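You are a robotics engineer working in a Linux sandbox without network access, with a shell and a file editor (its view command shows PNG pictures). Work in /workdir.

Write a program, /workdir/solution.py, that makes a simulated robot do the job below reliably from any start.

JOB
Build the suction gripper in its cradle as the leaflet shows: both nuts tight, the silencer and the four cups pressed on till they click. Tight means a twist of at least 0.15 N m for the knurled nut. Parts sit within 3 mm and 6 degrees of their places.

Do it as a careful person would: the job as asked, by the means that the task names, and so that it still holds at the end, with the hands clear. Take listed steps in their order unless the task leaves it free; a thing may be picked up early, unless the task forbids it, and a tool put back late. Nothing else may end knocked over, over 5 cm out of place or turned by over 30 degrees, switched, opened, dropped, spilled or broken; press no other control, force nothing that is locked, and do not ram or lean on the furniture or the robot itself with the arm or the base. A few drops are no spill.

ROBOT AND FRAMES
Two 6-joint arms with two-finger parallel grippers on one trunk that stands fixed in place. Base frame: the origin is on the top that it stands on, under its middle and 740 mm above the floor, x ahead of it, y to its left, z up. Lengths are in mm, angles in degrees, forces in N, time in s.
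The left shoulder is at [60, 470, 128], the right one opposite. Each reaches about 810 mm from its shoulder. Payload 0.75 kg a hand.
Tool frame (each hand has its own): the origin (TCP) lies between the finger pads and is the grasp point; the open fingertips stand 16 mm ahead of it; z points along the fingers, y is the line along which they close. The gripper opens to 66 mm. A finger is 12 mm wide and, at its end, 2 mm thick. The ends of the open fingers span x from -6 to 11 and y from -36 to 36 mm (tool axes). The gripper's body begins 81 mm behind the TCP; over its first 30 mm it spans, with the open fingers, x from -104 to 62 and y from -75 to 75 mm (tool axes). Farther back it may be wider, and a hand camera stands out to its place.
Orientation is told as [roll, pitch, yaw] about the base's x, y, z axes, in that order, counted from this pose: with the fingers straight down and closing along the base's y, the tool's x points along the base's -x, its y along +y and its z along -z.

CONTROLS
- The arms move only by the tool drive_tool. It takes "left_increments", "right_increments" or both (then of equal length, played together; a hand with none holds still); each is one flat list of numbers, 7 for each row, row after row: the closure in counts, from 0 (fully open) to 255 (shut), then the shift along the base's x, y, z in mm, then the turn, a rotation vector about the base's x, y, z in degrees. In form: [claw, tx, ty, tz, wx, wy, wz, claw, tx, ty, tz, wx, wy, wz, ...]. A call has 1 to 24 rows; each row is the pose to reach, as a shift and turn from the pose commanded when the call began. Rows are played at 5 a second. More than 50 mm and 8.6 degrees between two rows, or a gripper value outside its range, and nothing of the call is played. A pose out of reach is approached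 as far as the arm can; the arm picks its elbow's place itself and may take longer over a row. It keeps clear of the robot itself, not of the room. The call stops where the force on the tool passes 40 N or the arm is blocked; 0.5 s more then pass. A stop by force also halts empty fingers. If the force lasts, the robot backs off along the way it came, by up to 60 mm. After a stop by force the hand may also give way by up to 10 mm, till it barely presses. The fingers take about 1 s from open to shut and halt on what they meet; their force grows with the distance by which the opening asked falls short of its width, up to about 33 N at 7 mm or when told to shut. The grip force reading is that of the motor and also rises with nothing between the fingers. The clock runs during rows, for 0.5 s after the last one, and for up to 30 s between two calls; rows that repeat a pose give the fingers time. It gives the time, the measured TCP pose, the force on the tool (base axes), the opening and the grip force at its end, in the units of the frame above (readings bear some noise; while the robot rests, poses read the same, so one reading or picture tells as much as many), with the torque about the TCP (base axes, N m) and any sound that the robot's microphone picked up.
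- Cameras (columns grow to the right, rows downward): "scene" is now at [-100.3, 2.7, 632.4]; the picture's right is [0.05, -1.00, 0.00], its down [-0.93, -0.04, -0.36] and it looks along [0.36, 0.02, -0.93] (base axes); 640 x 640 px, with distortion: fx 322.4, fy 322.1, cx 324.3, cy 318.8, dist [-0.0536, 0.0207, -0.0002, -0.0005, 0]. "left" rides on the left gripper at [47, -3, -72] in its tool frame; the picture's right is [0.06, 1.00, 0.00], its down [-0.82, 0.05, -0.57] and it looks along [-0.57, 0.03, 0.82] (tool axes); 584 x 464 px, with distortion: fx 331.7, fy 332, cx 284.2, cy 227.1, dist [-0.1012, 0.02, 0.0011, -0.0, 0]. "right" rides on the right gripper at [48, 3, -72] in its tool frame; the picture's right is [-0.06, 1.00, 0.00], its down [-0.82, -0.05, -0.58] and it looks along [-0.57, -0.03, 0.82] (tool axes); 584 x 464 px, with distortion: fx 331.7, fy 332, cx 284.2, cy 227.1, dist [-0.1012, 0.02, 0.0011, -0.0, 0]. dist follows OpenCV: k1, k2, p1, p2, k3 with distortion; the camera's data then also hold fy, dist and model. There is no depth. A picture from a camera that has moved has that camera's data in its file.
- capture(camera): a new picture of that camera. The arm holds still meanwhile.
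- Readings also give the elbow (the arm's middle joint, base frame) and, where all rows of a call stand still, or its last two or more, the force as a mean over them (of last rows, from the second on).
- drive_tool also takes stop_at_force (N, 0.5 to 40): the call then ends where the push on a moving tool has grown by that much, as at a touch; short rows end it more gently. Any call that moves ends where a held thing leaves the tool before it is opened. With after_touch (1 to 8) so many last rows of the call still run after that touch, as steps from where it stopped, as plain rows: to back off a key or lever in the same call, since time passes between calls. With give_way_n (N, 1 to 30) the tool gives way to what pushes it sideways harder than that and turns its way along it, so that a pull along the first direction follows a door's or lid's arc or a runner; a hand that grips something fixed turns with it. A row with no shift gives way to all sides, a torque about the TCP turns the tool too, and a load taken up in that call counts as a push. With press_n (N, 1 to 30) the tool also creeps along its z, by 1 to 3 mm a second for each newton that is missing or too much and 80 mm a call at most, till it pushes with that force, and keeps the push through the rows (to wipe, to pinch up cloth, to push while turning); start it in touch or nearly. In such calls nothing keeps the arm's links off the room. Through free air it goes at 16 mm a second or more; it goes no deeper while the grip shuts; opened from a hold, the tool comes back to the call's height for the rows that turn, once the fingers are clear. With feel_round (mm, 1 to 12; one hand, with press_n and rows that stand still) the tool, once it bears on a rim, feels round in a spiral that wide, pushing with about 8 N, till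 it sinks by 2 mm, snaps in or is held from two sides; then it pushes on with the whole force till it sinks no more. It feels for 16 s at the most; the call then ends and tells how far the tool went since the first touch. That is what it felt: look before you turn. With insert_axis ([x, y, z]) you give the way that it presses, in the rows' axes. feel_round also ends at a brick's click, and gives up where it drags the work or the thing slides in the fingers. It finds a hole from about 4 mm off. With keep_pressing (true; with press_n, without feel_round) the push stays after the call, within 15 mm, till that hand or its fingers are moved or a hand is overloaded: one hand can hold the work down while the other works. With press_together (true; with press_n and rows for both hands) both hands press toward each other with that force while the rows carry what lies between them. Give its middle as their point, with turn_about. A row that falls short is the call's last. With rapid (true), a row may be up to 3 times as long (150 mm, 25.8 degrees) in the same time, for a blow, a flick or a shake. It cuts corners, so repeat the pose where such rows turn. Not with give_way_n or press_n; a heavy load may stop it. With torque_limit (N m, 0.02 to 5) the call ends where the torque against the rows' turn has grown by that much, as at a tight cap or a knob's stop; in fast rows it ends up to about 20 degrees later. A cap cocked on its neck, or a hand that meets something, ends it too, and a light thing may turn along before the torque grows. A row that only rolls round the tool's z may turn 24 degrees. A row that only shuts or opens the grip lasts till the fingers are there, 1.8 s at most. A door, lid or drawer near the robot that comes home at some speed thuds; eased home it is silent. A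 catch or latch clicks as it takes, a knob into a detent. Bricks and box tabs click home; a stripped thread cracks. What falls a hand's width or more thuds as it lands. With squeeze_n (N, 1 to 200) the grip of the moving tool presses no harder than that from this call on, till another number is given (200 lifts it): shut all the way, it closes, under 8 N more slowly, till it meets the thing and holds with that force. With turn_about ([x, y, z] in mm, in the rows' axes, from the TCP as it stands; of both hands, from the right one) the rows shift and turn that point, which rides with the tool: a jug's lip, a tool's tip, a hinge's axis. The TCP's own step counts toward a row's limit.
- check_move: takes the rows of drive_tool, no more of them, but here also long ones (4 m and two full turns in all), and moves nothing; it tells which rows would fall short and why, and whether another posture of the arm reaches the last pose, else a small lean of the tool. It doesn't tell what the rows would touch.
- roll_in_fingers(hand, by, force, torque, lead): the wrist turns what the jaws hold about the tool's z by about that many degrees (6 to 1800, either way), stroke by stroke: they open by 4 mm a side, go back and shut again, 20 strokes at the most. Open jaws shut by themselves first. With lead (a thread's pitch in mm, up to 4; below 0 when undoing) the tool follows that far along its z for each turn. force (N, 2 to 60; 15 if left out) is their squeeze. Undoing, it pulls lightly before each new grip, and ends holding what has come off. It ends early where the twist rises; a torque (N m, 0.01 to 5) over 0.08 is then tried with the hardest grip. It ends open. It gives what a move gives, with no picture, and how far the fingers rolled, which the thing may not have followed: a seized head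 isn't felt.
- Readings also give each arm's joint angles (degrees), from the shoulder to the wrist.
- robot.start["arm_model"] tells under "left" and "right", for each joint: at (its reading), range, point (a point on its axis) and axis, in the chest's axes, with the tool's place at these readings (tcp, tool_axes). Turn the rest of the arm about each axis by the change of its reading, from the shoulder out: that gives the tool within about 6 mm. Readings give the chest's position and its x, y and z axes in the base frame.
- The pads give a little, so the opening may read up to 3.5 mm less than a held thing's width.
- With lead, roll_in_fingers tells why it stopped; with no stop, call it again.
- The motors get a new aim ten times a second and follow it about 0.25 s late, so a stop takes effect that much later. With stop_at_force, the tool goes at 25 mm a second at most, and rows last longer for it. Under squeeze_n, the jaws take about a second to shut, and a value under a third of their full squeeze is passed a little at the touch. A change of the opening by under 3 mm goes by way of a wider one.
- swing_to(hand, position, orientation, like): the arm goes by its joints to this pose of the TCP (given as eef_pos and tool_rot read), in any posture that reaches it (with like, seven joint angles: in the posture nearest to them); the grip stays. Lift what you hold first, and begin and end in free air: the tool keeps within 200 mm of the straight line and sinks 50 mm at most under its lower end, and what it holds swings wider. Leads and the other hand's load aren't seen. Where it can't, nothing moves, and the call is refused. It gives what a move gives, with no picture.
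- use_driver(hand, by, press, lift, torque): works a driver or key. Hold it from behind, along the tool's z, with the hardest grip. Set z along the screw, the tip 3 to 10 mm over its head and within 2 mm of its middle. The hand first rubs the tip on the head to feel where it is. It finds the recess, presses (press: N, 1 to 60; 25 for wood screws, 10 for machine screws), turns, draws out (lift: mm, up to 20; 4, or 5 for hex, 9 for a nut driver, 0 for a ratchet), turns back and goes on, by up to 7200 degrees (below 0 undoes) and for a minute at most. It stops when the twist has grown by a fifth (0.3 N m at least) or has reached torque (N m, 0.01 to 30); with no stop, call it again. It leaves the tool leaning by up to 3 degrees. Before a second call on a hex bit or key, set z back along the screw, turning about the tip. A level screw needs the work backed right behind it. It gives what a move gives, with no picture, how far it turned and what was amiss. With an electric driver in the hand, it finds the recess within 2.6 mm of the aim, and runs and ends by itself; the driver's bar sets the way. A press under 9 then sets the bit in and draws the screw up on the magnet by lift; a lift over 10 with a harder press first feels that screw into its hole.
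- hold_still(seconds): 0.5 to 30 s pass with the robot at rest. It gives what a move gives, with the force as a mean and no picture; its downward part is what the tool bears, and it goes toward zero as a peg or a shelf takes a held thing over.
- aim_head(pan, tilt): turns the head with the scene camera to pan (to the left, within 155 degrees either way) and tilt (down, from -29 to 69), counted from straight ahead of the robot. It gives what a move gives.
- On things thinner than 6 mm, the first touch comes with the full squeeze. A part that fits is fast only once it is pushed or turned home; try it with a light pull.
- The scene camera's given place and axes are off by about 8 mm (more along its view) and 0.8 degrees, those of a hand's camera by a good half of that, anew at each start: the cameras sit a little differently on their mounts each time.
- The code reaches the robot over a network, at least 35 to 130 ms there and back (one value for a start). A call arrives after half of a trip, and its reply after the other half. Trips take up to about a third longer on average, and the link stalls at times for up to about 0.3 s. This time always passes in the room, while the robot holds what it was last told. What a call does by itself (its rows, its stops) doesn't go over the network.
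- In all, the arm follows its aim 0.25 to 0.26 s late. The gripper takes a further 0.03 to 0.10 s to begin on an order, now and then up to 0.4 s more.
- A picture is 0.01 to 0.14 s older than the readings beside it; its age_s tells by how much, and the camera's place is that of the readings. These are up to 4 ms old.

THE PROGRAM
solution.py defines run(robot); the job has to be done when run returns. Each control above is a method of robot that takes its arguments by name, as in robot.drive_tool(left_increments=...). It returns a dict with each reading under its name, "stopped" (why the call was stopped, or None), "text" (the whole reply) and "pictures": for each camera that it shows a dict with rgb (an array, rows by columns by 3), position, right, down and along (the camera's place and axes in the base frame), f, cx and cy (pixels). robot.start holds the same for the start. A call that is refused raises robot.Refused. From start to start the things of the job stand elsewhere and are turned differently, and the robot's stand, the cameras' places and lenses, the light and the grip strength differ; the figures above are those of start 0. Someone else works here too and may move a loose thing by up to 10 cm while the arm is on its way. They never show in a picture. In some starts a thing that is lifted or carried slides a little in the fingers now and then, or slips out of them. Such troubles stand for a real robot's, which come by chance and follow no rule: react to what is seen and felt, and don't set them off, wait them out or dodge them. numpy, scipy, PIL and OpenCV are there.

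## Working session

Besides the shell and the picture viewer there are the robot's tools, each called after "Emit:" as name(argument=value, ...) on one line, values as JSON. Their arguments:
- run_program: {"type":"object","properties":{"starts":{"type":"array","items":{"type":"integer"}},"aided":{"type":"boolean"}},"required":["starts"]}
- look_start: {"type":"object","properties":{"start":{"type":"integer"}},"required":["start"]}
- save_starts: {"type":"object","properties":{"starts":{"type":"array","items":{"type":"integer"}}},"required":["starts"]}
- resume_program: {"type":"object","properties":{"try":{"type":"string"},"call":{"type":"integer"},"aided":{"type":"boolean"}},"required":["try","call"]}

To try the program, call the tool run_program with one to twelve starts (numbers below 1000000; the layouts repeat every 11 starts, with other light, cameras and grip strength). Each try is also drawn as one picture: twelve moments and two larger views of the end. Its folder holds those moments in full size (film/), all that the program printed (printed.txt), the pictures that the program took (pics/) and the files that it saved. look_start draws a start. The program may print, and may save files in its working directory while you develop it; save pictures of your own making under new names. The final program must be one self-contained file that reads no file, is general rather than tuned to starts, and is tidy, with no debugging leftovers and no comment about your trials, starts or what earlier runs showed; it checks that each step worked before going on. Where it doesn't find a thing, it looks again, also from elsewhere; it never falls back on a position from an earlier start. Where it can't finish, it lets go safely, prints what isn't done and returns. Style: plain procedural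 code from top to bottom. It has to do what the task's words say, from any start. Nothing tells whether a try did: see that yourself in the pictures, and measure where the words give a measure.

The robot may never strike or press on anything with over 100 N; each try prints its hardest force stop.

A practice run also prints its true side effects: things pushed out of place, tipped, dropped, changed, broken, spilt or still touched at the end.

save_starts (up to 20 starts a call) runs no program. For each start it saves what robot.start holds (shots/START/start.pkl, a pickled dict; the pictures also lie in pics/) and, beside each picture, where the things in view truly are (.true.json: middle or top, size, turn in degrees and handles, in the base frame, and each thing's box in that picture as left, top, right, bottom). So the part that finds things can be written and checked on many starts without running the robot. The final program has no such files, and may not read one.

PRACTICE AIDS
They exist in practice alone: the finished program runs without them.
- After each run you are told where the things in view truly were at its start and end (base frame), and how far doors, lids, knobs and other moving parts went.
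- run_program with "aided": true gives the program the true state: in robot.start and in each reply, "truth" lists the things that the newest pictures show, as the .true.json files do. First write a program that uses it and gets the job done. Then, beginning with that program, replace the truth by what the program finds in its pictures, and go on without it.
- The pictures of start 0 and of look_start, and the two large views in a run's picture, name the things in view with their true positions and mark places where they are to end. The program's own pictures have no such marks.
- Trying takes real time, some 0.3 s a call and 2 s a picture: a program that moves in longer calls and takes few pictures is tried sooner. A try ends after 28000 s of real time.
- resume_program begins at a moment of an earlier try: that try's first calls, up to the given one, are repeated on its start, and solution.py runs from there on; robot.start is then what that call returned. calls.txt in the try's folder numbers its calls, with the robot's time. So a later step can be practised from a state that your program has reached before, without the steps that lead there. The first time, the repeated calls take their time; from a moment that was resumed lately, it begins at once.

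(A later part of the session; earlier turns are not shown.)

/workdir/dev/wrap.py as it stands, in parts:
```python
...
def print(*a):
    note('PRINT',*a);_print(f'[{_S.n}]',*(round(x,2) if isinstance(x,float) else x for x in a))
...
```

```bash
cd /workdir; cat src/70_task.py; cat dev/wrap.py dev/mk.sh dev/res.sh
```

```text
# ---------------------------------------------------------------- the job

# For each part: its height, the height of the fingertips over its foot, its width there, and how far it slides onto its seat.
PARTS = {"body": (55, 27, 54, 8), "stem": (47, 20, 10, 9), "plate": (6, 1, 54, 31), "nut": (20, 6, 24, 9),
         "silencer": (30, 12, 16, 9), "cup": (24, 10, 24, 7)}
PARTS = {kind: SimpleNamespace(height=a, tips=b, width=c, depth=d) for kind, (a, b, c, d) in PARTS.items()}
TIP_MIDDLE = 3.9


def loose(job, kind):
    return [thing for thing in job.things if thing.kind == kind and not thing.fitted]


def arm_for(job, thing):
    return min(job.arms, key=lambda arm: norm(arm.shoulder - where(job, thing)[:3, 3]))


def reach_to(arm, at):
    return norm(at[:2, 3] - arm.shoulder[:2])


def grips_on(arm, kind, at, lean):
    """The poses of the tool in which it can hold a part that stands at that pose."""
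    easy = easy_yaw(arm, at)
    yaws = easy + steps(135, 15) if kind in PROFILES else [easy + wrap(yaw_of(at) - easy, 180)]
    to_tips = twist([0, 0, 0, 0, -lean, 0]) @ pose((0 if kind == "nut" else -TIP_MIDDLE, 0, -FINGERTIP))
    return [hand_down(*apply(at, (0, 0, PARTS[kind].tips)), yaw) @ to_tips for yaw in yaws]


def study(job, arm, thing):
    """Look at a long thing from several sides, which also shows how the arm's readings are off."""
    for ahead, height, swing in ((55, 170, 10), (40, 150, 60), (50, 150, -15)):
        at = where(job, thing)
        yaw = easy_yaw(arm, at) + swing * arm.sign
        travel(job, arm, hand_down(*at[:2, 3], height, yaw) @ pose((ahead, 0, 0)))
        if not look(job, arm, arm, thing)[1]:
            raise Trouble(f"the {thing.kind} is not where it was seen")


def fetch(job, arm, thing, lean):
    part = PARTS[thing.kind]
    opening = min(part.width + 14, FULL_OPENING)
    arm.claw = 0
    for height in (75, 10):
        grip = roomiest(job, arm, grips_on(arm, thing.kind, where(job, thing), lean), opening, thing)
        hover = raised(grip, part.height - part.tips + 10)
        (travel if height > 50 else glide)(job, arm, hover @ pose((0, 0, 10 - height)))
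        if not look(job, arm, arm, thing)[1]:
            raise Trouble(f"the {thing.kind} is not where it was seen")
        arm.claw = 255 * (1 - opening / FULL_OPENING)
    grip = min(grips_on(arm, thing.kind, where(job, thing), lean), key=lambda tool: norm(difference(tool, grip)))
    glide(job, arm, grip, 8)
    settle(job, arm, joints_for(job, arm, grip), [0.7, 0.7, 0.7, 0.6, 0.6, 1])
    look(job, arm, thing)
    before = where(job, thing)
    set_fingers(job, arm, 0)
    tool = where(job, arm)
    local = inverse(tool) @ before
    tips = apply(local, (0, 0, part.tips))
    pitch = np.degrees(np.arctan2(-local[0, 2], -local[2, 2]))
    at = tool @ twist([tips[0], 0, tips[2], 0, pitch, 0]) @ pose(axes=FINGERS_DOWN) @ pose((0, 0, -part.tips))
    believe(job, thing, at, [0.5, 0.4, 0.5, 0.7, 2, 0 if thing.kind in PROFILES else 1], arm, at @ pose((0, 0, part.tips)))
    arm.held, thing.sunk = thing, 0
    glide(job, arm, raised(tool, 14), 3)
    glide(job, arm, raised(tool, 70))
    look(job, arm, thing)


def seat_pose(job, arm, carrier, seat):
    """The pose of the tool that puts the held part on its seat with the least turn."""
    thing, at = arm.held, where(job, carrier) @ pose(seat)
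    now = where(job, thing)
    spin = wrap(yaw_of(now) - yaw_of(at))
    spin = spin if thing.kind in PROFILES else 180 * round(spin / 180)
    return at @ level(0, 0, 0, spin) @ inverse(now) @ where(job, arm)


def height_over(job, thing, carrier, seat):
    return (inverse(where(job, carrier) @ pose(seat)) @ where(job, thing))[2, 3]


def present(job, arm, carrier, seat, lean):
    thing = arm.held
    part = PARTS[thing.kind]
    grips = grips_on(arm, thing.kind, where(job, carrier) @ pose(seat), lean)
    grip = roomiest(job, arm, grips, part.width + 10, thing)
    travel(job, arm, within_reach(arm, raised(grip, part.depth + 20)))
    look(job, arm, thing, carrier)
    mouth = joints_for(job, arm, raised(seat_pose(job, arm, carrier, seat), part.depth))
    foot = (inverse(where(job, arm)) @ where(job, thing))[:3, 3]
    up = np.eye(6)[1] / jacobian(arm, mouth, foot)[2, 1]
    follow(job, arm, straight_path(arm, arm.joints, mouth + 11 * up, 4))
    follow(job, arm, straight_path(arm, arm.joints, mouth + 3.5 * up, 4))
    settle(job, arm, mouth + 3.5 * up, [0.35, 0.35, 1.2, 0.8, 0.8, 3 if thing.kind in PROFILES else 0.3], foot)
    look(job, arm, thing)
    left = height_over(job, thing, carrier, seat) - part.depth
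    follow(job, arm, np.linspace(arm.joints, arm.joints - (left + 5) * up, 8), free=False)
    return part.depth - height_over(job, thing, carrier, seat)


def let_go(job, arm, carrier, seat):
    thing = arm.held
    play(job, arm, [arm.joints] * 2)
    set_fingers(job, arm, min(PARTS[thing.kind].width + 10, FULL_OPENING))
    believe(job, thing, where(job, carrier) @ pose(seat), [0.4, 0.4, 0.3, 0.5, 0.5, 0 if thing.kind in PROFILES else 0.3], carrier)
    arm.held, thing.fitted, thing.sunk = None, True, BORE_DEPTH - 0.25 if thing.kind == "stem" else 0.0
    glide(job, arm, within_reach(arm, raised(where(job, arm), 40)), 10)
    look(job, arm, thing)


def roll_to(job, arm, yaw, pace=21.0, **options):
    """Turn the hand about its own axis to that yaw, or as near as its joint allows."""
    target = arm.aim.copy()
    target[5] = np.clip(arm.sign * yaw + arm.joints[0], *(arm.limits[5] + [8, -8]))
    aims = list(np.linspace(arm.aim, target, int(2 + abs(target - arm.aim)[5] / pace))[1:])
    return play(job, arm, aims, **options)


def screw_down(job, arm, carrier, seat):
    thing = arm.held
    for stroke in range(14):
        tight = False
        for yaw in (np.arange(yaw_of(where(job, arm)) - 20, -141, -20) if stroke < 2 else [-140]):
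            reply = roll_to(job, arm, yaw, torque_limit=0.06)
            note("NUT", [(t["centre"], t["yaw"], t["tilt"]) for t in reply["truth"] if "nut" in t["name"]][:1])
            if reply["stopped"]:
                tight = stroke > 5
                break
        play(job, arm, [arm.joints] * 2)
        set_fingers(job, arm, 32)
        if stroke == 0:
            believe(job, thing, where(job, carrier) @ raised(pose(seat), 5.5), [0.3, 0.3, 1, 1, 1, 0], carrier)
        add_doubt(job, thing.slot, [0, 0, 1, 0, 0, 0])
        look(job, arm, thing)
        roll_to(job, arm, 140)
        grip = hand_down(*apply(where(job, carrier), seat), yaw_of(where(job, arm)))
        settle(job, arm, joints_for(job, arm, raised(grip, FINGERTIP + 8)), [0.7, 0.7, 1.5, 1, 1, 3])
        if tight:
            break
        set_fingers(job, arm, 0, squeeze_n=12)
    set_fingers(job, arm, 0, squeeze_n=200)
    print(roll_to(job, arm, yaw_of(where(job, arm)) - 20, 1.0, torque_limit=0.25)["stopped"], arm.twist)


def fit_part(job, kind, carrier, seats):
    arm = arm_for(job, loose(job, kind)[0])
    thing = max(loose(job, kind), key=lambda thing: reach_to(arm, where(job, thing)))
    for other in job.arms:
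        if other is not arm and abs(other.joints[0]) > 5:
            park(job, other)
    if not arm.studied:
        if kind == "body":
            study(job, arm, thing)
        study(job, arm, carrier)
        arm.studied = True
    seat = max(seats, key=lambda seat: reach_to(arm, where(job, carrier) @ pose(seat)))
    lean = 22 if kind != "nut" and reach_to(arm, where(job, carrier) @ pose(seat)) > 540 else 0
    fetch(job, arm, thing, lean)
    print(kind, "sank", present(job, arm, carrier, seat, lean))
    if kind == "nut":
        screw_down(job, arm, carrier, seat)
    else:
        goal = seat_pose(job, arm, carrier, seat)
        glide(job, arm, raised(goal, -2), 2, free=False)
        print("left", height_over(job, thing, carrier, seat))
        if kind in ("cup", "silencer"):
            for over in (5, 8, 11, 14, 17):
                reply = play(job, arm, [joints_for(job, arm, raised(goal, -over - 5))] * 3)
                print("left", height_over(job, thing, carrier, seat), arm.force, reply.get("sound"))
                if "click" in reply["text"]:
                    print(reply["text"])
                    break
    let_go(job, arm, carrier, seat)
    seats.remove(seat)


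def build(job):
    for kind, carrier, seats in job.steps:
        while seats:
            fit_part(job, kind, next(thing for thing in job.things if thing.kind == carrier), seats)
    for arm in job.arms:
        park(job, arm)


def run(robot):
    job = make_job(robot)
    survey(job, robot.start["pictures"]["scene"])
    for arm in job.arms:
        park(job, arm)
        look(job, arm, arm)
        arm.studied = False
    plate_top = BODY_TOP + PLATE_THICKNESS
    job.steps = [("body", "cradle", [(0, 0, CRADLE_BED - BODY_UNDERSIDE)]),
                 ("stem", "body", [(x, y, BODY_TOP - BORE_DEPTH) for x, y in BORES]),
                 ("plate", "body", [(0, 0, BODY_TOP)]),
                 ("nut", "body", [(x, y, plate_top) for x, y in STUDS]),
                 ("silencer", "body", [(0, 0, plate_top)]),
                 ("cup", "body", [(x, y, BODY_TOP - BORE_DEPTH + 40) for x, y in BORES])]
    build(job)


# ======== development wrapper
import pickle as _pk, time as _tm, os as _os, sys as _sys, traceback as _tb
np.set_printoptions(precision=2, suppress=True, linewidth=190)
_N={'gripper body':'body','retaining plate':'plate','cup stem':'stem','suction cup':'cup','knurled nut':'nut','exhaust silencer':'silencer'}
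_S=SimpleNamespace(n=0,log=[],truth=None,job=None,out='.',f=None,draw=True,t=0)
_print=print
def note(*a):
    _S.f.write(f'[{_S.n}] '+' '.join(str(round(x,2)) if isinstance(x,float) else str(x) for x in a)+'\n');_S.f.flush()
def print(*a):
    note('PRINT',*a);_print(f'[{_S.n}]',*(round(x,2) if isinstance(x,float) else x for x in a))
def _stack():
    f=_sys._getframe(2);o=[]
    while f and f.f_code.co_name!='run':
        if not f.f_code.co_name.startswith(('_','<')): o+=[f.f_code.co_name]*(f.f_code.co_name not in('build','fit_part','play','follow',*o))
        f=f.f_back
    return '/'.join(o[::-1])
class _Proxy:
    def __init__(s,r): s._r=r;s.start=r.start;s.Refused=r.Refused
    def __getattr__(s,name):
        def _call(**k):
            try: o=getattr(s._r,name)(**k)
            except s.Refused as e:
                _S.log.append((name,k,str(e)));_S.n+=1;note('REFUSED',name,e);raise
            _S.n+=1
            c=dict(o);c['pictures']={n:{**p,'rgb':cv2.imencode('.png',p['rgb'])[1]} for n,p in o.get('pictures',{}).items()}
            _S.log.append((name,k,c));_S.t=o.get('time_s',_S.t)
            if name=='capture': _S.truth=o.get('truth')
            elif name=='check_move': note('   ',_stack(),o['text'][:150])
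            else:
                h=k.get('hand') or ('left' if 'left_increments' in k else 'right')
                extra={a:b for a,b in o.items() if not a.startswith(('left','right','chest','head')) and a not in('text','pictures','truth','time_s','stops so far') and b is not None}
                if h+'_eef_pos' in o: note('   ',_stack(),h[0],o[h+'_eef_pos'],o[h+'_tool_rot'],'F',o[h+'_wrist_force'],'T',o[h+'_ft_torque'][2],'w',o[h+'_width'],o[h+'_grasp_force'],{a:b for a,b in k.items() if 'incr' not in a} or '',extra or '')
            return o
        return _call
def _overlay(job,view,thing,txt,W=300):
    e=visible_edges(job,view,thing,job.mean)
    rgb=(255*(view.picture['rgb'][:,:,::-1]/255.)**.7).astype(np.uint8)
    P=e.pixels;c=(P.min(0)+P.max(0))/2 if len(P) else np.array([292,232])
    need=np.ptp(P,axis=0).max()+50 if len(P) else 584
    z=W/max(need,110);o=c-W/z/2
    im=cv2.warpAffine(rgb,np.array([[z,0,-o[0]*z],[0,z,-o[1]*z]]),(W,W),flags=cv2.INTER_CUBIC)
    if len(P):
        off,cl=nearest_edges(view,e,2.)
        for p,a,b in zip((P-o)*z,off,cl): cv2.circle(im,tuple(np.rint(p*8).astype(int).tolist()),7,(0,255,0) if abs(a)<.9 and b>.2 else (255,0,255),-1,cv2.LINE_AA,3)
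    cv2.putText(im,txt,(3,14),0,.5,(0,255,255),1);return im
_recognise=recognise
def recognise(job,view,thing,*a,**k):
    _S.job=job;before=where(job,thing);t0=_tm.process_time()
    ok=_recognise(job,view,thing,*a,**k);dt=_tm.process_time()-t0
    share=fit_edges(job,view,thing,job.mean,2)[2];at=where(job,thing);txt=''
    if thing.kind=='arm': txt=f'{job.mean[thing.slot]} {job.mean[thing.mount_slot]}'
    else:
        txt=f'at {at[:3,3]} yaw {yaw_of(at):.1f} tilt {tilt_of(at):.1f} moved {difference(at,before)} slot {job.mean[thing.slot]}'
        T=[t for t in _S.truth or [] if _N.get(t['name'])==thing.kind]
        if T:
            c=apply(at,(0,0,PARTS[thing.kind].height/2));t=min(T,key=lambda t:norm(t['centre']-c));txt+=f" ERR {c-t['centre']} t{t['tilt']} y{t['yaw']:.0f}"
    note('SEE',thing.kind,'ok' if ok else 'MISS',f'{share:.2f}',txt,f'{dt:.1f}s')
    if _S.draw and (thing.kind!='arm' or not ok):
        cv2.imwrite(f'{_S.out}/ov/{_S.n:04d}_{thing.kind}.jpg',_overlay(job,view,thing,f"{_S.n} {thing.kind} {share:.2f}{'' if ok else ' MISS'}"))
    return ok
_settle=settle
def settle(job,arm,target,tolerance,point=(0,0,FINGERTIP)):
    n=_S.n;r=_settle(job,arm,target,tolerance,point);note('SETTLE',_S.n-n,jacobian(arm,arm.joints,point)@(target-arm.joints));return r
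_fit_part=fit_part
def fit_part(job,kind,*a):
    r=job.robot;job.robot=None;_pk.dump(job,open(f'{_S.out}/ck_{_S.n:04d}_{kind}.pkl','wb'));job.robot=r
    note('STEP',kind);return _fit_part(job,kind,*a)
_run=run
def run(robot):
    _os.makedirs(_S.out+'/ov',exist_ok=True);_S.f=open(_S.out+'/notes.txt','w');t0=_tm.time()
    try: _run(_Proxy(robot))
    except BaseException: note(_tb.format_exc());raise
    finally:
        _print('calls',_S.n,'robot s',_S.t,'real s',round(_tm.time()-t0))
        if _S.out=='.': _pk.dump((robot.start,_S.log),open('log.pkl','wb'))
#!/bin/bash
cd /workdir; cat src/*.py $@ dev/wrap.py > solution.py; python3 -c "import solution"
#!/bin/bash
# usage: res.sh checkpoint 'python statements'
cd /workdir; python3 - "$@" > tmp/res.py <<'P'
import sys,base64,zlib
print(f'''
def run(robot):
    import base64,zlib
    job=_pk.loads(zlib.decompress(base64.b64decode({base64.b64encode(zlib.compress(open(sys.argv[1],'rb').read()))!r})))
    job.robot=robot;take_readings(job,robot.start)
    for t in job.things: t.shape=SHAPES[t.kind]
    {sys.argv[2]}
''')
P
dev/mk.sh tmp/res.py
```

```bash
cd /workdir; cat src/40_scene.py; ls runs; ls runs/015_start0 | head -30; grep -n "" runs/015_start0/notes.txt | awk -F'[][]' '$2>=120 && $2<=200' | cut -c1-230
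```

```text
# ---------------------------------------------------------------- survey by the scene camera

CELL = 2.0
MAP_X, MAP_Y = np.meshgrid(np.arange(-220, 461, CELL), np.arange(-520, 521, CELL), indexing="ij")


def top_view(picture, height):
    """The picture redrawn as a map of the level at that height."""
    points = np.stack([MAP_X, MAP_Y, np.full_like(MAP_X, height)], -1)
    pixels = project(picture, apply(inverse(camera_pose(picture)), points))
    return sample(picture["rgb"].astype(np.float32), pixels, cv2.BORDER_CONSTANT) + 4


def grown(mask, distance):
    return ndimage.distance_transform_edt(~mask) * CELL <= distance


def hull(mask):
    filled = np.zeros(mask.shape, np.uint8)
    if mask.any():
        cv2.fillConvexPoly(filled, cv2.convexHull(cv2.findNonZero(mask.astype(np.uint8))), 1)
    return filled > 0


def find_bench(picture):
    """The bench top's colour over the map, its extent, and the printed paper on it, whose drawings look like parts."""
    view = np.log(blur(top_view(picture, 0), 1.2))
    slope = norm(np.gradient(blur(view, 1.0), axis=(0, 1)), axis=(0, 3))
    middle = (abs(MAP_X - 110) < 190) & (abs(MAP_Y) < 350)
    x, y = (MAP_X - 110) / 300, MAP_Y / 300
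    terms = np.stack([np.ones_like(x), x, y, x * x, x * y, y * y], -1)
    colour = np.median(view[middle & (slope < 0.02)], axis=0)
    for tolerance in (0.25, 0.2, 0.15, 0.15):
        off = view - colour
        plain = (abs(off.mean(-1)) < tolerance) & (np.ptp(off, axis=-1) < tolerance / 2) & (slope < 0.03) & middle
        colour = terms @ np.linalg.solve(terms[plain].T @ terms[plain] + np.diag([0, 0, 0, 100, 100, 100]),
                                         terms[plain].T @ view[plain])
    smooth = (abs(off.mean(-1)) < 0.4) & (np.ptp(off, axis=-1) < 0.12) & (slope < 0.025)
    labels, count = ndimage.label(ndimage.binary_opening(smooth, iterations=3))
    bare = (labels > 0) & (np.bincount(labels[plain], minlength=count + 1)[labels] * CELL ** 2 > 9000)

    pale = (off.min(-1) > -0.12) & ~grown(bare, 5)
    sheets = ndimage.binary_fill_holes(~grown(~grown(pale, 20), 20) & ~bare)
    labels, count = ndimage.label(grown(~grown(~sheets, 48), 48))
    paper = np.zeros_like(bare)
    for label in range(1, count + 1):
        inner = ~grown(labels != label, 10)
        if (slope[inner] > 0.05).mean() > 0.15 and (inner[0].any() or inner[-1].any() or inner.sum() * CELL ** 2 > 40000):
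            paper |= hull(grown(labels == label, 25) & sheets)
    return np.exp(colour), hull(bare), paper


def disc(radius, x=0.0, y=0.0):
    return lambda u, v: np.hypot(u - x, v - y) - radius


def oblong(half_length, half_width):
    return lambda u, v: np.maximum(abs(u) - half_length, abs(v) - half_width)


def mean_over(image, figure, band=(-999, 0), yaw=0.0):
    """At each cell, the image's mean in a band of distances from the edge of a figure laid there."""
    x, y = np.meshgrid(steps(126, CELL), steps(126, CELL), indexing="ij")
    c, s = np.cos(np.radians(yaw)), np.sin(np.radians(yaw))
    distance = figure(c * x + s * y, c * y - s * x)
    kernel = ((distance > band[0]) & (distance <= band[1])).astype(np.float32)
    margin = int((126 - np.maximum(abs(x), abs(y))[kernel > 0].max()) / CELL)
    kernel = kernel[margin:len(kernel) - margin, margin:len(kernel) - margin]
    return cv2.filter2D(image.astype(np.float32), -1, kernel / kernel.sum())


def peaks(score_at, allowed, least, apart, yaws=(0.0,)):
    """The best places (x, y, yaw, score) of a score map that depends on the yaw, best first."""
    scores = np.array([score_at(yaw) for yaw in yaws])
    best = np.where(allowed, scores.max(0), -np.inf)
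    found = []
    while best.max() > least and len(found) < 8:
        i, j = np.unravel_index(best.argmax(), best.shape)
        found.append((MAP_X[i, j], MAP_Y[i, j], yaws[scores[:, i, j].argmax()], best[i, j]))
        best[np.hypot(MAP_X - MAP_X[i, j], MAP_Y - MAP_Y[i, j]) < apart] = -np.inf
    return found


def covered_by(figure, places):
    mask = np.zeros(MAP_X.shape, bool)
    for x, y, yaw, _ in places:
        local = apply(inverse(level(x, y, 0, yaw)), np.stack([MAP_X, MAP_Y, 0 * MAP_X], -1))
        mask |= figure(local[..., 0], local[..., 1]) < 0
    return mask


def closed(image, size):
    """The image without its dark spots of less than that size."""
    element = cv2.getStructuringElement(cv2.MORPH_ELLIPSE, (int(size / CELL),) * 2)
    return cv2.morphologyEx(image.astype(np.float32), cv2.MORPH_CLOSE, element)


def ramp(values, low, high):
    return np.clip((values - low) / (high - low), 0, 1)


def spots(image, inner, outer, full):
    """How clearly the image is higher on a ring about each cell than on a wider one, on all sides."""
    drops = []
    for angle in np.radians(np.arange(0, 360, 22.5)):
        near, far = (ndimage.shift(image, np.array([np.cos(angle), np.sin(angle)]) * radius / CELL, order=1)
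                     for radius in (inner, outer))
        drops.append(np.clip((near - far) / full, -0.3, 1))
    return np.sort(drops, axis=0)[:10].mean(0)


def find_things(picture, shoulders):
    """For each kind of thing, the places (x, y, yaw, score) where the scene picture shows one."""
    colour, bench, paper = find_bench(picture)
    low, high = top_view(picture, 18) / colour, top_view(picture, 32) / colour
    free = grown(bench, 15) & ~paper & (abs(MAP_X - 120) < 270) & (abs(MAP_Y) < 410)
    free &= ~covered_by(disc(60), [(0, 0, 0, 0)]) & ~covered_by(disc(100), [(x, y, 0, 0) for x, y, _ in shoulders])
    red, green, blue = np.moveaxis(high, -1, 0)
    blueness = ramp((blue - red) / (blue + red), 0.1, 0.25)
    redness = ramp((red - green) / (red + green), 0.15, 0.3)
    brass = ramp(np.minimum(red, green) - blue, 0.05, 0.2) * (1 - redness)
    shade = np.log(blur(low.max(-1), 0.7))
    dark = ramp(shade, -0.1, -0.5)
    dark_side = ramp(blur(shade, 4) - shade, -0.08, 0.08)
    yaws = np.arange(0, 180, 4.0)
    found = {}

    def stands_out(image, figure, inside=(-999, 0)):
        return lambda yaw: mean_over(image, figure, inside, yaw) - mean_over(image, figure, (2, 11), yaw)

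    found["body"] = peaks(stands_out(blueness, oblong(81, 28)), free, 0.5, 100, yaws)[:1]
    cradle, black = oblong(97, 45), dark - 3 * (blueness + redness + brass)
    found["cradle"] = peaks(lambda yaw: stands_out(dark_side, cradle, (-10, -2))(yaw) + mean_over(black, cradle, yaw=yaw) - 1,
                            free, 0.25, 100, yaws)[:2]
    free &= ~covered_by(oblong(84, 32), found["body"]) & ~covered_by(cradle, found["cradle"][:1])

    filled = cv2.morphologyEx(low.mean(-1), cv2.MORPH_CLOSE, cv2.getStructuringElement(cv2.MORPH_ELLIPSE, (11, 11)))
    pits = ramp(1 - low.mean(-1) / filled, 0.05, 0.3)
    metal = ramp(filled, 0.6, 0.8) * ramp(np.ptp(low, axis=-1) / filled, 0.35, 0.2)

    def holes(u, v):
        return np.min([disc(radius - 1, x, y)(u, v) for x, y, radius in PLATE_HOLES], axis=0)

    def face(u, v):
        return np.maximum(oblong(77, 24)(u, v), 5 - holes(u, v))

    found["plate"] = peaks(lambda yaw: mean_over(pits, holes, yaw=yaw) + mean_over(metal - pits, face, yaw=yaw) - 1,
                           free, 0.5, 100, np.arange(0, 180, 3.0))[:1]
    free &= ~covered_by(oblong(83, 30), found["plate"])

    found["cup"] = peaks(lambda _: spots(redness, 7, 20, 1), free, 0.45, 22)
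    found["stem"] = peaks(lambda _: spots(blur(brass, 2), 2, 23, 0.6), free & ~covered_by(disc(17), found["cup"]), 0.25, 30)
    found["holder"] = peaks(stands_out(np.maximum(dark, np.maximum(redness, brass)), oblong(88, 22)),
                            free & ~covered_by(oblong(100, 50), found["body"]), 0.45, 60, yaws)[:2]
    free &= ~covered_by(disc(20), found["cup"] + found["stem"][:4]) & ~covered_by(disc(52), found["body"])
    found["nut"] = peaks(lambda _: spots(-shade, 8, 19, 0.45), free & ~covered_by(oblong(88, 20), found["holder"]), 0.45, 24)
    light = np.maximum(np.log(blur(high.min(-1), 0.7)), -0.08)
    found["silencer"] = peaks(lambda _: spots(light, 4, 15, 0.3), free, 0.15, 24)
    return found, paper


002_start7
003_start7
004_start7
005_start0
005_start1
005_start6
005_start7
006_start7
008_start0
009_start7
010_start0
011_start0
011_start7
012_start0
013_start0
014_start0
015_start0
calls.txt
ck_0000_nut.pkl
ck_0160_silencer.pkl
ck_0196_cup.pkl
ck_0227_cup.pkl
film
film.png
log.pkl
notes.txt
ov
pics
printed.txt
solution.py
154:[120]     screw_down/roll_to l [116.0, -26.6, 80.8] [-2.9, 2.1, -139.7] F [0.9, -7.6, -2.6] T 0.02 w 22.9 9.8 {'torque_limit': 0.06} 
155:[120] NUT [([115.0, -29.0, 70.0], 175.0, 1)]
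156:[121]     screw_down l [115.6, -26.2, 83.7] [-3.9, 4.0, -140.1] F [-0.6, 9.8, -5.7] T -0.03 w 23.0 10.4  
157:[122]     screw_down/set_fingers l [115.6, -26.4, 83.3] [-3.8, 4.0, -140.1] F [0.7, -4.4, -0.3] T -0.01 w 32.0 0.1  
158:[123] SEE nut ok 0.83 at [117.02 -29.57  59.39] yaw -270.0 tilt 1.1 moved [ 0.   -0.   -0.44 -0.02 -0.04 -0.  ] slot [-0.04 -0.03 -3.96 -0.78 -0.03  0.  ] ERR [1.83 0.44 0.39] t0 y175 0.1s
159:[124]     screw_down/roll_to l [116.2, -25.8, 75.8] [1.3, -4.3, 82.9] F [0.5, -8.9, -2.9] T 0.03 w 32.0 0.1  
160:[125]     screw_down/settle l [117.1, -25.3, 80.0] [1.2, -1.3, 82.6] F [1.1, -8.9, 0.6] T 0.0 w 32.0 0.1  
161:[125] SETTLE 1 [ 0.06 -0.14 -0.47 -0.13 -0.05  0.41]
162:[126]     screw_down/set_fingers l [116.9, -25.3, 80.1] [1.2, -1.3, 82.6] F [0.5, -8.1, 0.3] T 0.02 w 23.3 9.7 {'squeeze_n': 12} 
163:[127]     screw_down/roll_to l [116.0, -26.6, 82.9] [-3.0, 2.2, -139.5] F [-1.0, -5.5, -0.5] T 0.05 w 22.9 9.9 {'torque_limit': 0.06} 
164:[127] NUT [([116.0, -29.0, 71.0], -34.0, 2)]
165:[128]     screw_down l [115.7, -26.4, 85.1] [-4.1, 4.0, -139.8] F [-1.1, 11.3, -6.4] T -0.02 w 23.1 10.7  
166:[129]     screw_down/set_fingers l [115.9, -27.0, 84.4] [-4.0, 4.0, -139.8] F [0.1, -3.4, 1.5] T -0.01 w 32.0 0.2  
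167:[130] SEE nut ok 0.83 at [117.03 -29.57  58.63] yaw -270.0 tilt 1.1 moved [ 0.    0.   -0.76  0.01 -0.05  0.  ] slot [-0.04 -0.03 -4.72 -0.82 -0.04  0.  ] ERR [ 1.83  0.44 -0.37] t0 y-34 0.1s
168:[131]     screw_down/roll_to l [116.2, -25.7, 77.3] [1.2, -4.3, 83.2] F [2.2, -14.2, -1.2] T -0.01 w 32.0 0.1  
169:[132]     screw_down/settle l [116.9, -24.7, 78.9] [1.1, -1.3, 83.5] F [0.5, -10.7, 0.7] T -0.01 w 32.0 0.0  
170:[133]     screw_down/settle l [117.2, -25.4, 79.5] [1.1, -1.0, 83.1] F [0.0, 0.1, -1.6] T -0.02 w 32.0 0.0  
171:[133] SETTLE 2 [ 0.   -0.05  0.03  0.14  0.07  0.11]
172:[134]     screw_down/set_fingers l [116.9, -25.4, 79.6] [1.1, -1.0, 83.1] F [0.0, 0.2, 0.1] T 0.0 w 23.3 10.1 {'squeeze_n': 12} 
173:[135]     screw_down/roll_to l [115.6, -27.0, 80.6] [-3.0, 2.1, -139.3] F [0.6, -11.5, 4.8] T 0.07 w 22.9 9.9 {'torque_limit': 0.06} 
174:[135] NUT [([115.0, -30.0, 68.0], 115.0, 0)]
175:[136]     screw_down l [115.6, -26.4, 83.5] [-4.1, 4.0, -139.7] F [-1.1, 10.6, -6.4] T 0.0 w 23.1 11.1  
176:[137]     screw_down/set_fingers l [115.5, -26.8, 82.7] [-4.0, 4.0, -139.7] F [1.0, -3.4, 0.8] T 0.01 w 32.1 0.0  
177:[138] SEE nut ok 0.83 at [117.03 -29.57  58.16] yaw -270.0 tilt 1.2 moved [ 0.   -0.   -0.47  0.01 -0.02  0.  ] slot [-0.04 -0.03 -5.19 -0.84 -0.06  0.  ] ERR [1.83 0.44 0.16] t0 y115 0.1s
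178:[139]     screw_down/roll_to l [115.5, -26.8, 75.3] [1.3, -4.2, 83.0] F [2.4, -15.5, -1.0] T 0.02 w 32.1 0.1  
179:[140]     screw_down/settle l [117.2, -25.4, 79.8] [1.2, -1.1, 83.2] F [2.1, -10.2, 0.3] T -0.04 w 32.1 0.0  
180:[140] SETTLE 1 [-0.08 -0.1  -0.33  0.01 -0.12 -0.12]
181:[141]     screw_down/set_fingers l [116.9, -25.4, 79.9] [1.3, -1.1, 83.2] F [0.0, -0.6, -0.7] T -0.04 w 23.3 9.2 {'squeeze_n': 12} 
182:[142]     screw_down/roll_to l [121.6, -24.9, 83.2] [2.3, 1.7, 14.1] F [-0.5, 3.5, -1.0] T -0.02 w 23.0 9.7 {'torque_limit': 0.06} {'stopped': 'stopped in row 4 (left hand): the torque grew by the amount asked; the commanded p
183:[142] NUT [([115.0, -30.0, 68.0], 91.0, 0)]
184:[143]     screw_down l [121.6, -24.9, 83.2] [2.3, 1.7, 14.3] F [1.4, -5.8, 4.0] T -0.09 w 22.9 9.9  
185:[144]     screw_down/set_fingers l [121.6, -24.9, 83.1] [2.3, 1.7, 14.3] F [0.8, -4.0, 1.4] T 0.0 w 31.9 0.0  
186:[145] SEE nut ok 0.72 at [117.04 -29.58  57.61] yaw -270.0 tilt 1.2 moved [ 0.01 -0.01 -0.55  0.   -0.   -0.  ] slot [-0.04 -0.03 -5.74 -0.84 -0.07  0.  ] ERR [ 1.84  0.43 -0.39] t0 y91 0.3s
187:[146]     screw_down/roll_to l [120.9, -24.2, 85.7] [1.1, -2.3, 85.6] F [-2.0, 11.0, -1.8] T -0.03 w 31.9 0.6  
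188:[147]     screw_down/settle l [115.2, -26.0, 83.5] [-0.2, -2.2, 86.1] F [0.1, 4.0, 1.3] T -0.03 w 31.9 0.1  
189:[148]     screw_down/settle l [118.4, -26.0, 79.7] [1.1, -1.8, 85.7] F [-1.0, 2.5, 2.1] T -0.01 w 31.9 0.0  
190:[149]     screw_down/settle l [118.7, -25.9, 78.2] [1.1, -1.9, 85.7] F [-0.9, 8.7, -0.3] T 0.01 w 31.9 0.0  
191:[150]     screw_down/settle l [116.6, -26.8, 78.2] [1.7, -1.6, 85.8] F [0.2, -2.7, 2.1] T -0.04 w 31.9 0.0  
192:[151]     screw_down/settle l [116.4, -25.7, 78.0] [1.7, -1.9, 85.8] F [-1.1, 5.5, 0.6] T 0.01 w 31.9 0.1  
193:[152]     screw_down/settle l [117.3, -26.1, 77.8] [1.5, -1.8, 85.7] F [0.0, -6.7, 2.1] T -0.02 w 31.9 0.0  
194:[153]     screw_down/settle l [117.3, -26.0, 77.9] [1.5, -1.9, 85.7] F [0.4, -3.5, 0.0] T -0.01 w 31.9 0.1  
195:[154]     screw_down/settle l [117.0, -25.8, 78.7] [1.5, -1.9, 85.7] F [0.2, -3.1, 0.2] T -0.04 w 31.9 0.0  
196:[154] SETTLE 8 [-0.   -0.17  0.76 -0.72 -0.33  0.  ]
197:[155]     screw_down/set_fingers l [116.8, -25.8, 78.7] [1.5, -1.9, 85.7] F [0.3, -3.9, 0.7] T -0.04 w 22.8 32.6 {'squeeze_n': 200} 
198:[156]     screw_down/roll_to l [116.9, -25.8, 78.7] [2.6, -0.9, 66.5] F [-0.4, 1.2, 0.2] T 0.21 w 22.2 32.8 {'torque_limit': 0.25} 
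199:[156] PRINT None 0.21
200:[157]     let_go l [117.0, -25.8, 78.8] [2.8, -0.8, 66.3] F [1.3, -4.5, 1.5] T -0.01 w 22.2 33.4  
201:[158]     let_go/set_fingers l [116.5, -25.6, 79.0] [3.1, -0.8, 66.4] F [0.4, -4.0, 1.2] T -0.02 w 34.2 0.1  
202:[159]     let_go/glide l [117.4, -26.4, 116.0] [3.7, -0.7, 66.2] F [0.7, -2.1, -1.5] T 0.01 w 34.2 0.1  
203:[160] SEE nut ok 0.87 at [116.97 -29.53  57.83] yaw -270.0 tilt 0.3 moved [-0.04 -0.   -0.02  0.03  0.05 -0.  ] slot [-0.    0.05 -0.02  0.04 -0.02  0.  ] ERR [ 1.92  0.48 -0.17] t0 y81 0.1s
204:[160] STEP silencer
205:[161]     fetch/roomiest/can_reach every row is in reach
206:[162]     fetch/travel/glide l [123.9, 136.7, 128.6] [-0.4, 4.6, -44.0] F [1.4, -8.1, 0.7] T 0.01 w 66.0 0.2  
207:[163]     fetch/travel/glide l [128.1, 222.7, 134.7] [-2.5, 2.9, -101.9] F [0.2, -2.8, 0.8] T -0.02 w 66.0 0.1  
208:[164]     fetch/travel/glide l [10.1, 263.4, 121.0] [-0.6, 1.3, -102.3] F [-1.0, -2.6, 2.0] T 0.01 w 66.0 0.2  
209:[165] SEE arm ok 0.85 [ 0.38 -0.35  0.1  -0.87 -1.15 -0.5 ] [ 3.97 -1.94  2.03  0.43 -0.05 -0.42] 0.1s
210:[165] SEE silencer ok 0.92 at [  8.61 263.4    0.  ] yaw -0.0 tilt 0.0 moved [-2.91 -0.83  0.   -0.02 -0.03  0.  ] slot [-7.39  3.4   0.   -0.02 -0.03  0.  ] ERR [1.61 0.4  0.  ] t0 y98 0.1s
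211:[166]     fetch/roomiest/can_reach every row is in reach
212:[167]     fetch/glide l [6.6, 264.8, 55.5] [-0.8, 1.4, -117.7] F [-0.3, -2.6, 0.4] T 0.02 w 30.0 0.0  
213:[168] SEE arm ok 0.95 [ 0.36 -0.35  0.13 -0.81 -1.14 -0.5 ] [ 3.98 -1.93  2.03  0.44 -0.05 -0.42] 0.1s
214:[168] SEE silencer ok 0.83 at [  8.82 263.24  -0.01] yaw -0.0 tilt 0.1 moved [ 0.21 -0.16 -0.01 -0.03  0.   -0.  ] slot [-7.18  3.24 -0.01 -0.05 -0.03  0.  ] ERR [ 1.82  0.25 -0.01] t0 y98 0.1s
215:[169]     fetch/glide l [8.0, 264.3, 27.8] [-0.9, 1.2, -117.3] F [1.1, -2.1, 0.7] T 0.03 w 30.0 0.0  
216:[170]     fetch/settle l [7.3, 264.0, 27.7] [-1.0, 0.9, -117.9] F [0.3, 2.5, 1.0] T -0.02 w 30.0 0.1  
217:[170] SETTLE 1 [-0.24 -0.33 -0.46  0.15 -0.12  0.45]
218:[171] SEE silencer ok 0.77 at [  9.12 263.17  -0.03] yaw -0.0 tilt 0.1 moved [ 0.29 -0.07 -0.02 -0.03 -0.03  0.  ] slot [-6.88  3.17 -0.03 -0.07 -0.06  0.  ] ERR [ 2.1   0.19 -0.03] t0 y98 0.2s
219:[172]     fetch/set_fingers l [7.4, 263.8, 27.7] [-0.9, 0.9, -117.4] F [1.7, 2.4, -0.7] T 0.06 w 14.6 33.0  
220:[173]     fetch/glide l [7.2, 264.5, 40.7] [-0.9, 1.1, -117.2] F [0.4, -3.6, -0.4] T 0.03 w 14.6 32.9  
221:[174]     fetch/glide l [6.9, 264.3, 96.6] [-1.1, 1.1, -117.5] F [-0.6, 0.2, -1.0] T -0.06 w 14.6 32.8  
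222:[175] SEE silencer ok 0.75 at [  9.33 263.67  68.54] yaw -118.7 tilt 0.3 moved [ 0.03 -0.17 -0.19 -0.26 -0.15 -0.  ] slot [ 0.1   0.06 -0.18  0.25 -0.15  0.  ] ERR [ 2.26  0.69 -0.46] t0 y98 0.3s
223:[176]     present/roomiest/can_reach every row is in reach
224:[177]     present/travel/glide l [6.6, 264.1, 137.0] [-1.1, 1.1, -117.7] F [2.0, 4.3, -3.3] T 0.02 w 14.6 32.6  
225:[178]     present/travel/glide l [126.0, 223.6, 135.5] [-2.2, 0.4, -117.7] F [-0.8, 2.6, -1.6] T -0.02 w 14.6 33.2  
226:[179]     present/travel/glide l [118.5, -0.9, 130.1] [-0.2, 2.1, -82.3] F [1.1, -5.1, 1.7] T -0.03 w 14.6 33.4  
227:[180]     present/travel/glide l [116.4, -1.0, 112.7] [-0.8, 1.3, -82.0] F [1.4, -7.5, 1.1] T 0.0 w 14.6 33.5  
228:[181] SEE silencer ok 0.63 at [116.39  -0.82  86.16] yaw -83.1 tilt 0.4 moved [ 0.   -0.05  0.01 -0.06 -0.04 -0.  ] slot [ 0.14  0.04 -0.17  0.29 -0.21  0.  ] ERR [1.29 1.19 0.16] t0 y134 0.1s
229:[181] SEE body MISS 0.00 at [117.2    0.54  11.78] yaw -270.0 tilt 0.3 moved [0. 0. 0. 0. 0. 0.] slot [ 0.22 -0.12 -0.29 -0.31  0.01  0.01] ERR [2.05 0.57 0.28] t0 y90 0.0s
230:[182]     present l [116.9, -0.2, 104.6] [-0.9, -0.1, -82.0] F [1.8, -6.9, 0.2] T -0.03 w 14.6 33.2  
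231:[183]     present l [116.7, 1.9, 97.3] [-0.9, 1.0, -81.7] F [0.7, -1.3, -1.2] T -0.01 w 14.6 32.8  
232:[184]     present/settle l [117.0, 0.7, 97.2] [-0.9, 0.6, -82.5] F [1.1, -0.8, -0.3] T 0.0 w 14.6 33.1  
233:[184] SETTLE 1 [ 0.03 -0.24 -0.3   0.22  0.    0.55]
234:[185] SEE silencer ok 0.69 at [116.96   0.4   70.65] yaw -83.6 tilt 0.8 moved [-0.    0.    0.03 -0.02 -0.   -0.  ] slot [ 0.13  0.04 -0.13  0.29 -0.23  0.  ] ERR [1.87 0.59 0.65] t0 y134 0.1s
235:[186]     present l [117.1, 1.3, 91.2] [-0.9, 1.3, -82.5] F [1.6, -1.3, 0.0] T -0.01 w 14.6 32.9  
236:[186] PRINT silencer sank 2.06
237:[187]     glide l [117.3, 1.0, 85.7] [-0.9, 1.2, -82.4] F [0.2, -4.4, 5.3] T 0.02 w 14.6 32.9  {'heard': 'snap'}
238:[187] PRINT left 1.38
239:[188]      l [117.4, 0.6, 85.5] [-0.9, 0.5, -82.4] F [0.4, -2.0, 13.2] T -0.01 w 14.6 33.0  
240:[188] PRINT left 1.12 [ 0.4 -2.  13.2] None
241:[189]      l [117.4, 0.6, 85.4] [-0.9, 0.2, -82.4] F [0.4, 0.9, 15.9] T -0.04 w 14.6 33.0  
242:[189] PRINT left 1.01 [ 0.4  0.9 15.9] None
243:[190]      l [117.4, 0.5, 85.4] [-0.9, 0.0, -82.4] F [-0.9, 2.1, 17.5] T -0.05 w 14.6 32.9  
244:[190] PRINT left 1.06 [-0.9  2.1 17.5] None
245:[191]      l [117.5, 0.2, 85.0] [-0.9, -0.2, -82.4] F [-0.3, 4.9, 20.5] T 0.0 w 14.6 33.1  
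246:[191] PRINT left 0.66 [-0.3  4.9 20.5] None
247:[192]      l [117.7, -0.8, 83.7] [-0.9, -0.6, -82.5] F [-0.3, 3.2, 21.2] T -0.03 w 14.6 33.3  
248:[192] PRINT left -0.61 [-0.3  3.2 21.2] None
249:[193]     let_go l [117.6, -0.7, 83.7] [-0.9, -0.7, -82.5] F [0.5, -2.9, -2.2] T -0.05 w 14.6 32.7  
250:[194]     let_go/set_fingers l [117.5, -0.7, 83.8] [-0.9, -0.7, -82.5] F [1.0, -1.2, -1.1] T 0.0 w 26.5 0.1  
251:[195]     let_go/glide l [117.1, -1.0, 123.6] [-1.0, -0.7, -82.6] F [-0.2, 4.9, -3.4] T 0.01 w 26.5 0.1  
252:[196] SEE silencer ok 0.69 at [117.01   0.44  57.86] yaw -270.0 tilt 0.2 moved [ 0.06 -0.15  0.09  0.02  0.17 -0.  ] slot [-0.1  -0.03  0.06  0.16 -0.02  0.  ] ERR [ 1.97  0.46 -1.14] t0 y134 0.3s
253:[196] STEP cup
254:[197]     fetch/roomiest/can_reach every row is in reach
255:[198]     fetch/travel/glide l [125.0, 212.0, 124.8] [0.5, -21.5, -41.9] F [-0.2, -4.8, 1.8] T 0.05 w 66.0 0.1  
256:[199] SEE arm ok 0.82 [ 0.4  -0.24  0.11 -0.91 -1.   -0.49] [ 3.98 -1.93  2.02  0.44 -0.05 -0.42] 0.1s
257:[199] SEE cup ok 0.95 at [145.79 191.52   8.  ] yaw -0.0 tilt 0.4 moved [ 0.4   1.19 -0.   -0.17 -0.4   0.  ] slot [-6.21  3.52 -0.   -0.17 -0.4   0.  ] ERR [ 2.71  0.55 -0.  ] t0 y93 0.1s
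258:[200]     fetch/roomiest/can_reach every row is in reach
```

```bash
cd /workdir; python3 - <<'P'
import pickle
s,l=pickle.load(open('runs/015_start0/log.pkl','rb'))
import re
for i,(n,k,o) in enumerate(l):
    if isinstance(o,dict):
        t=o['text']
        if re.search('sound|click|heard|thud|crack',t,re.I): print(i+1,n,[x for x in t.split('\n') if re.search('sound|click|heard|thud|crack',x,re.I)],[a for a in o if not a.startswith(('left','right'))])
print(l[190][2]['text'])
P
ls start0 start0/pics
```

```text
187 drive_tool ['heard: snap'] ['stopped', 'text', 'time_s', 'chest position', 'chest axes', 'head pan, tilt', 'heard', 'truth', 'pictures']
219 drive_tool ['heard: snap'] ['stopped', 'text', 'time_s', 'chest position', 'chest axes', 'head pan, tilt', 'heard', 'truth', 'pictures']
258 drive_tool ['heard: snap'] ['stopped', 'text', 'time_s', 'chest position', 'chest axes', 'head pan, tilt', 'heard', 'truth', 'pictures']
time_s: 681.3
left_eef_pos: [117.5, 0.2, 85.0]
left_tool_rot: [-0.9, -0.2, -82.4]
left_wrist_force: [-0.3, 4.9, 20.5]
left_mean force: [-0.53, 4.31, 20.11]
left_ft_torque: [0.44, 0.0, 0.0]
left_width: 14.6
left_grasp_force: 33.1
left_joint angles: [82.6, 26.1, 0.0, 80.6, 0.9, 73.0, -0.1]
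left_elbow: [83.9, 285.9, 371.2]
right_eef_pos: [328.4, -459.9, 229.1]
right_tool_rot: [2.3, -1.8, 0.2]
right_wrist_force: [0.0, 0.6, -0.8]
right_mean force: [-0.04, 0.3, -0.3]
right_ft_torque: [0.01, 0.01, -0.04]
right_width: 64.4
right_grasp_force: 0.1
right_joint angles: [0.4, -18.3, 0.0, 108.9, 2.3, 87.7, 0.1]
right_elbow: [21.9, -470.2, 432.1]
left joints allow a turn about the tool's z of: [170.0, -170.0]
chest position: [0.0, 0.0, 127.9]
chest axes: [[1.0, 0.0, 0.0001], [0.0, 1.0, 0.0], [-0.0001, 0.0, 1.0]]
head pan, tilt: [2.6, 68.8]
start0:
pics

start0/pics:
000_left.json
000_left.png
000_right.json
000_right.png
000_scene.json
000_scene.png
```

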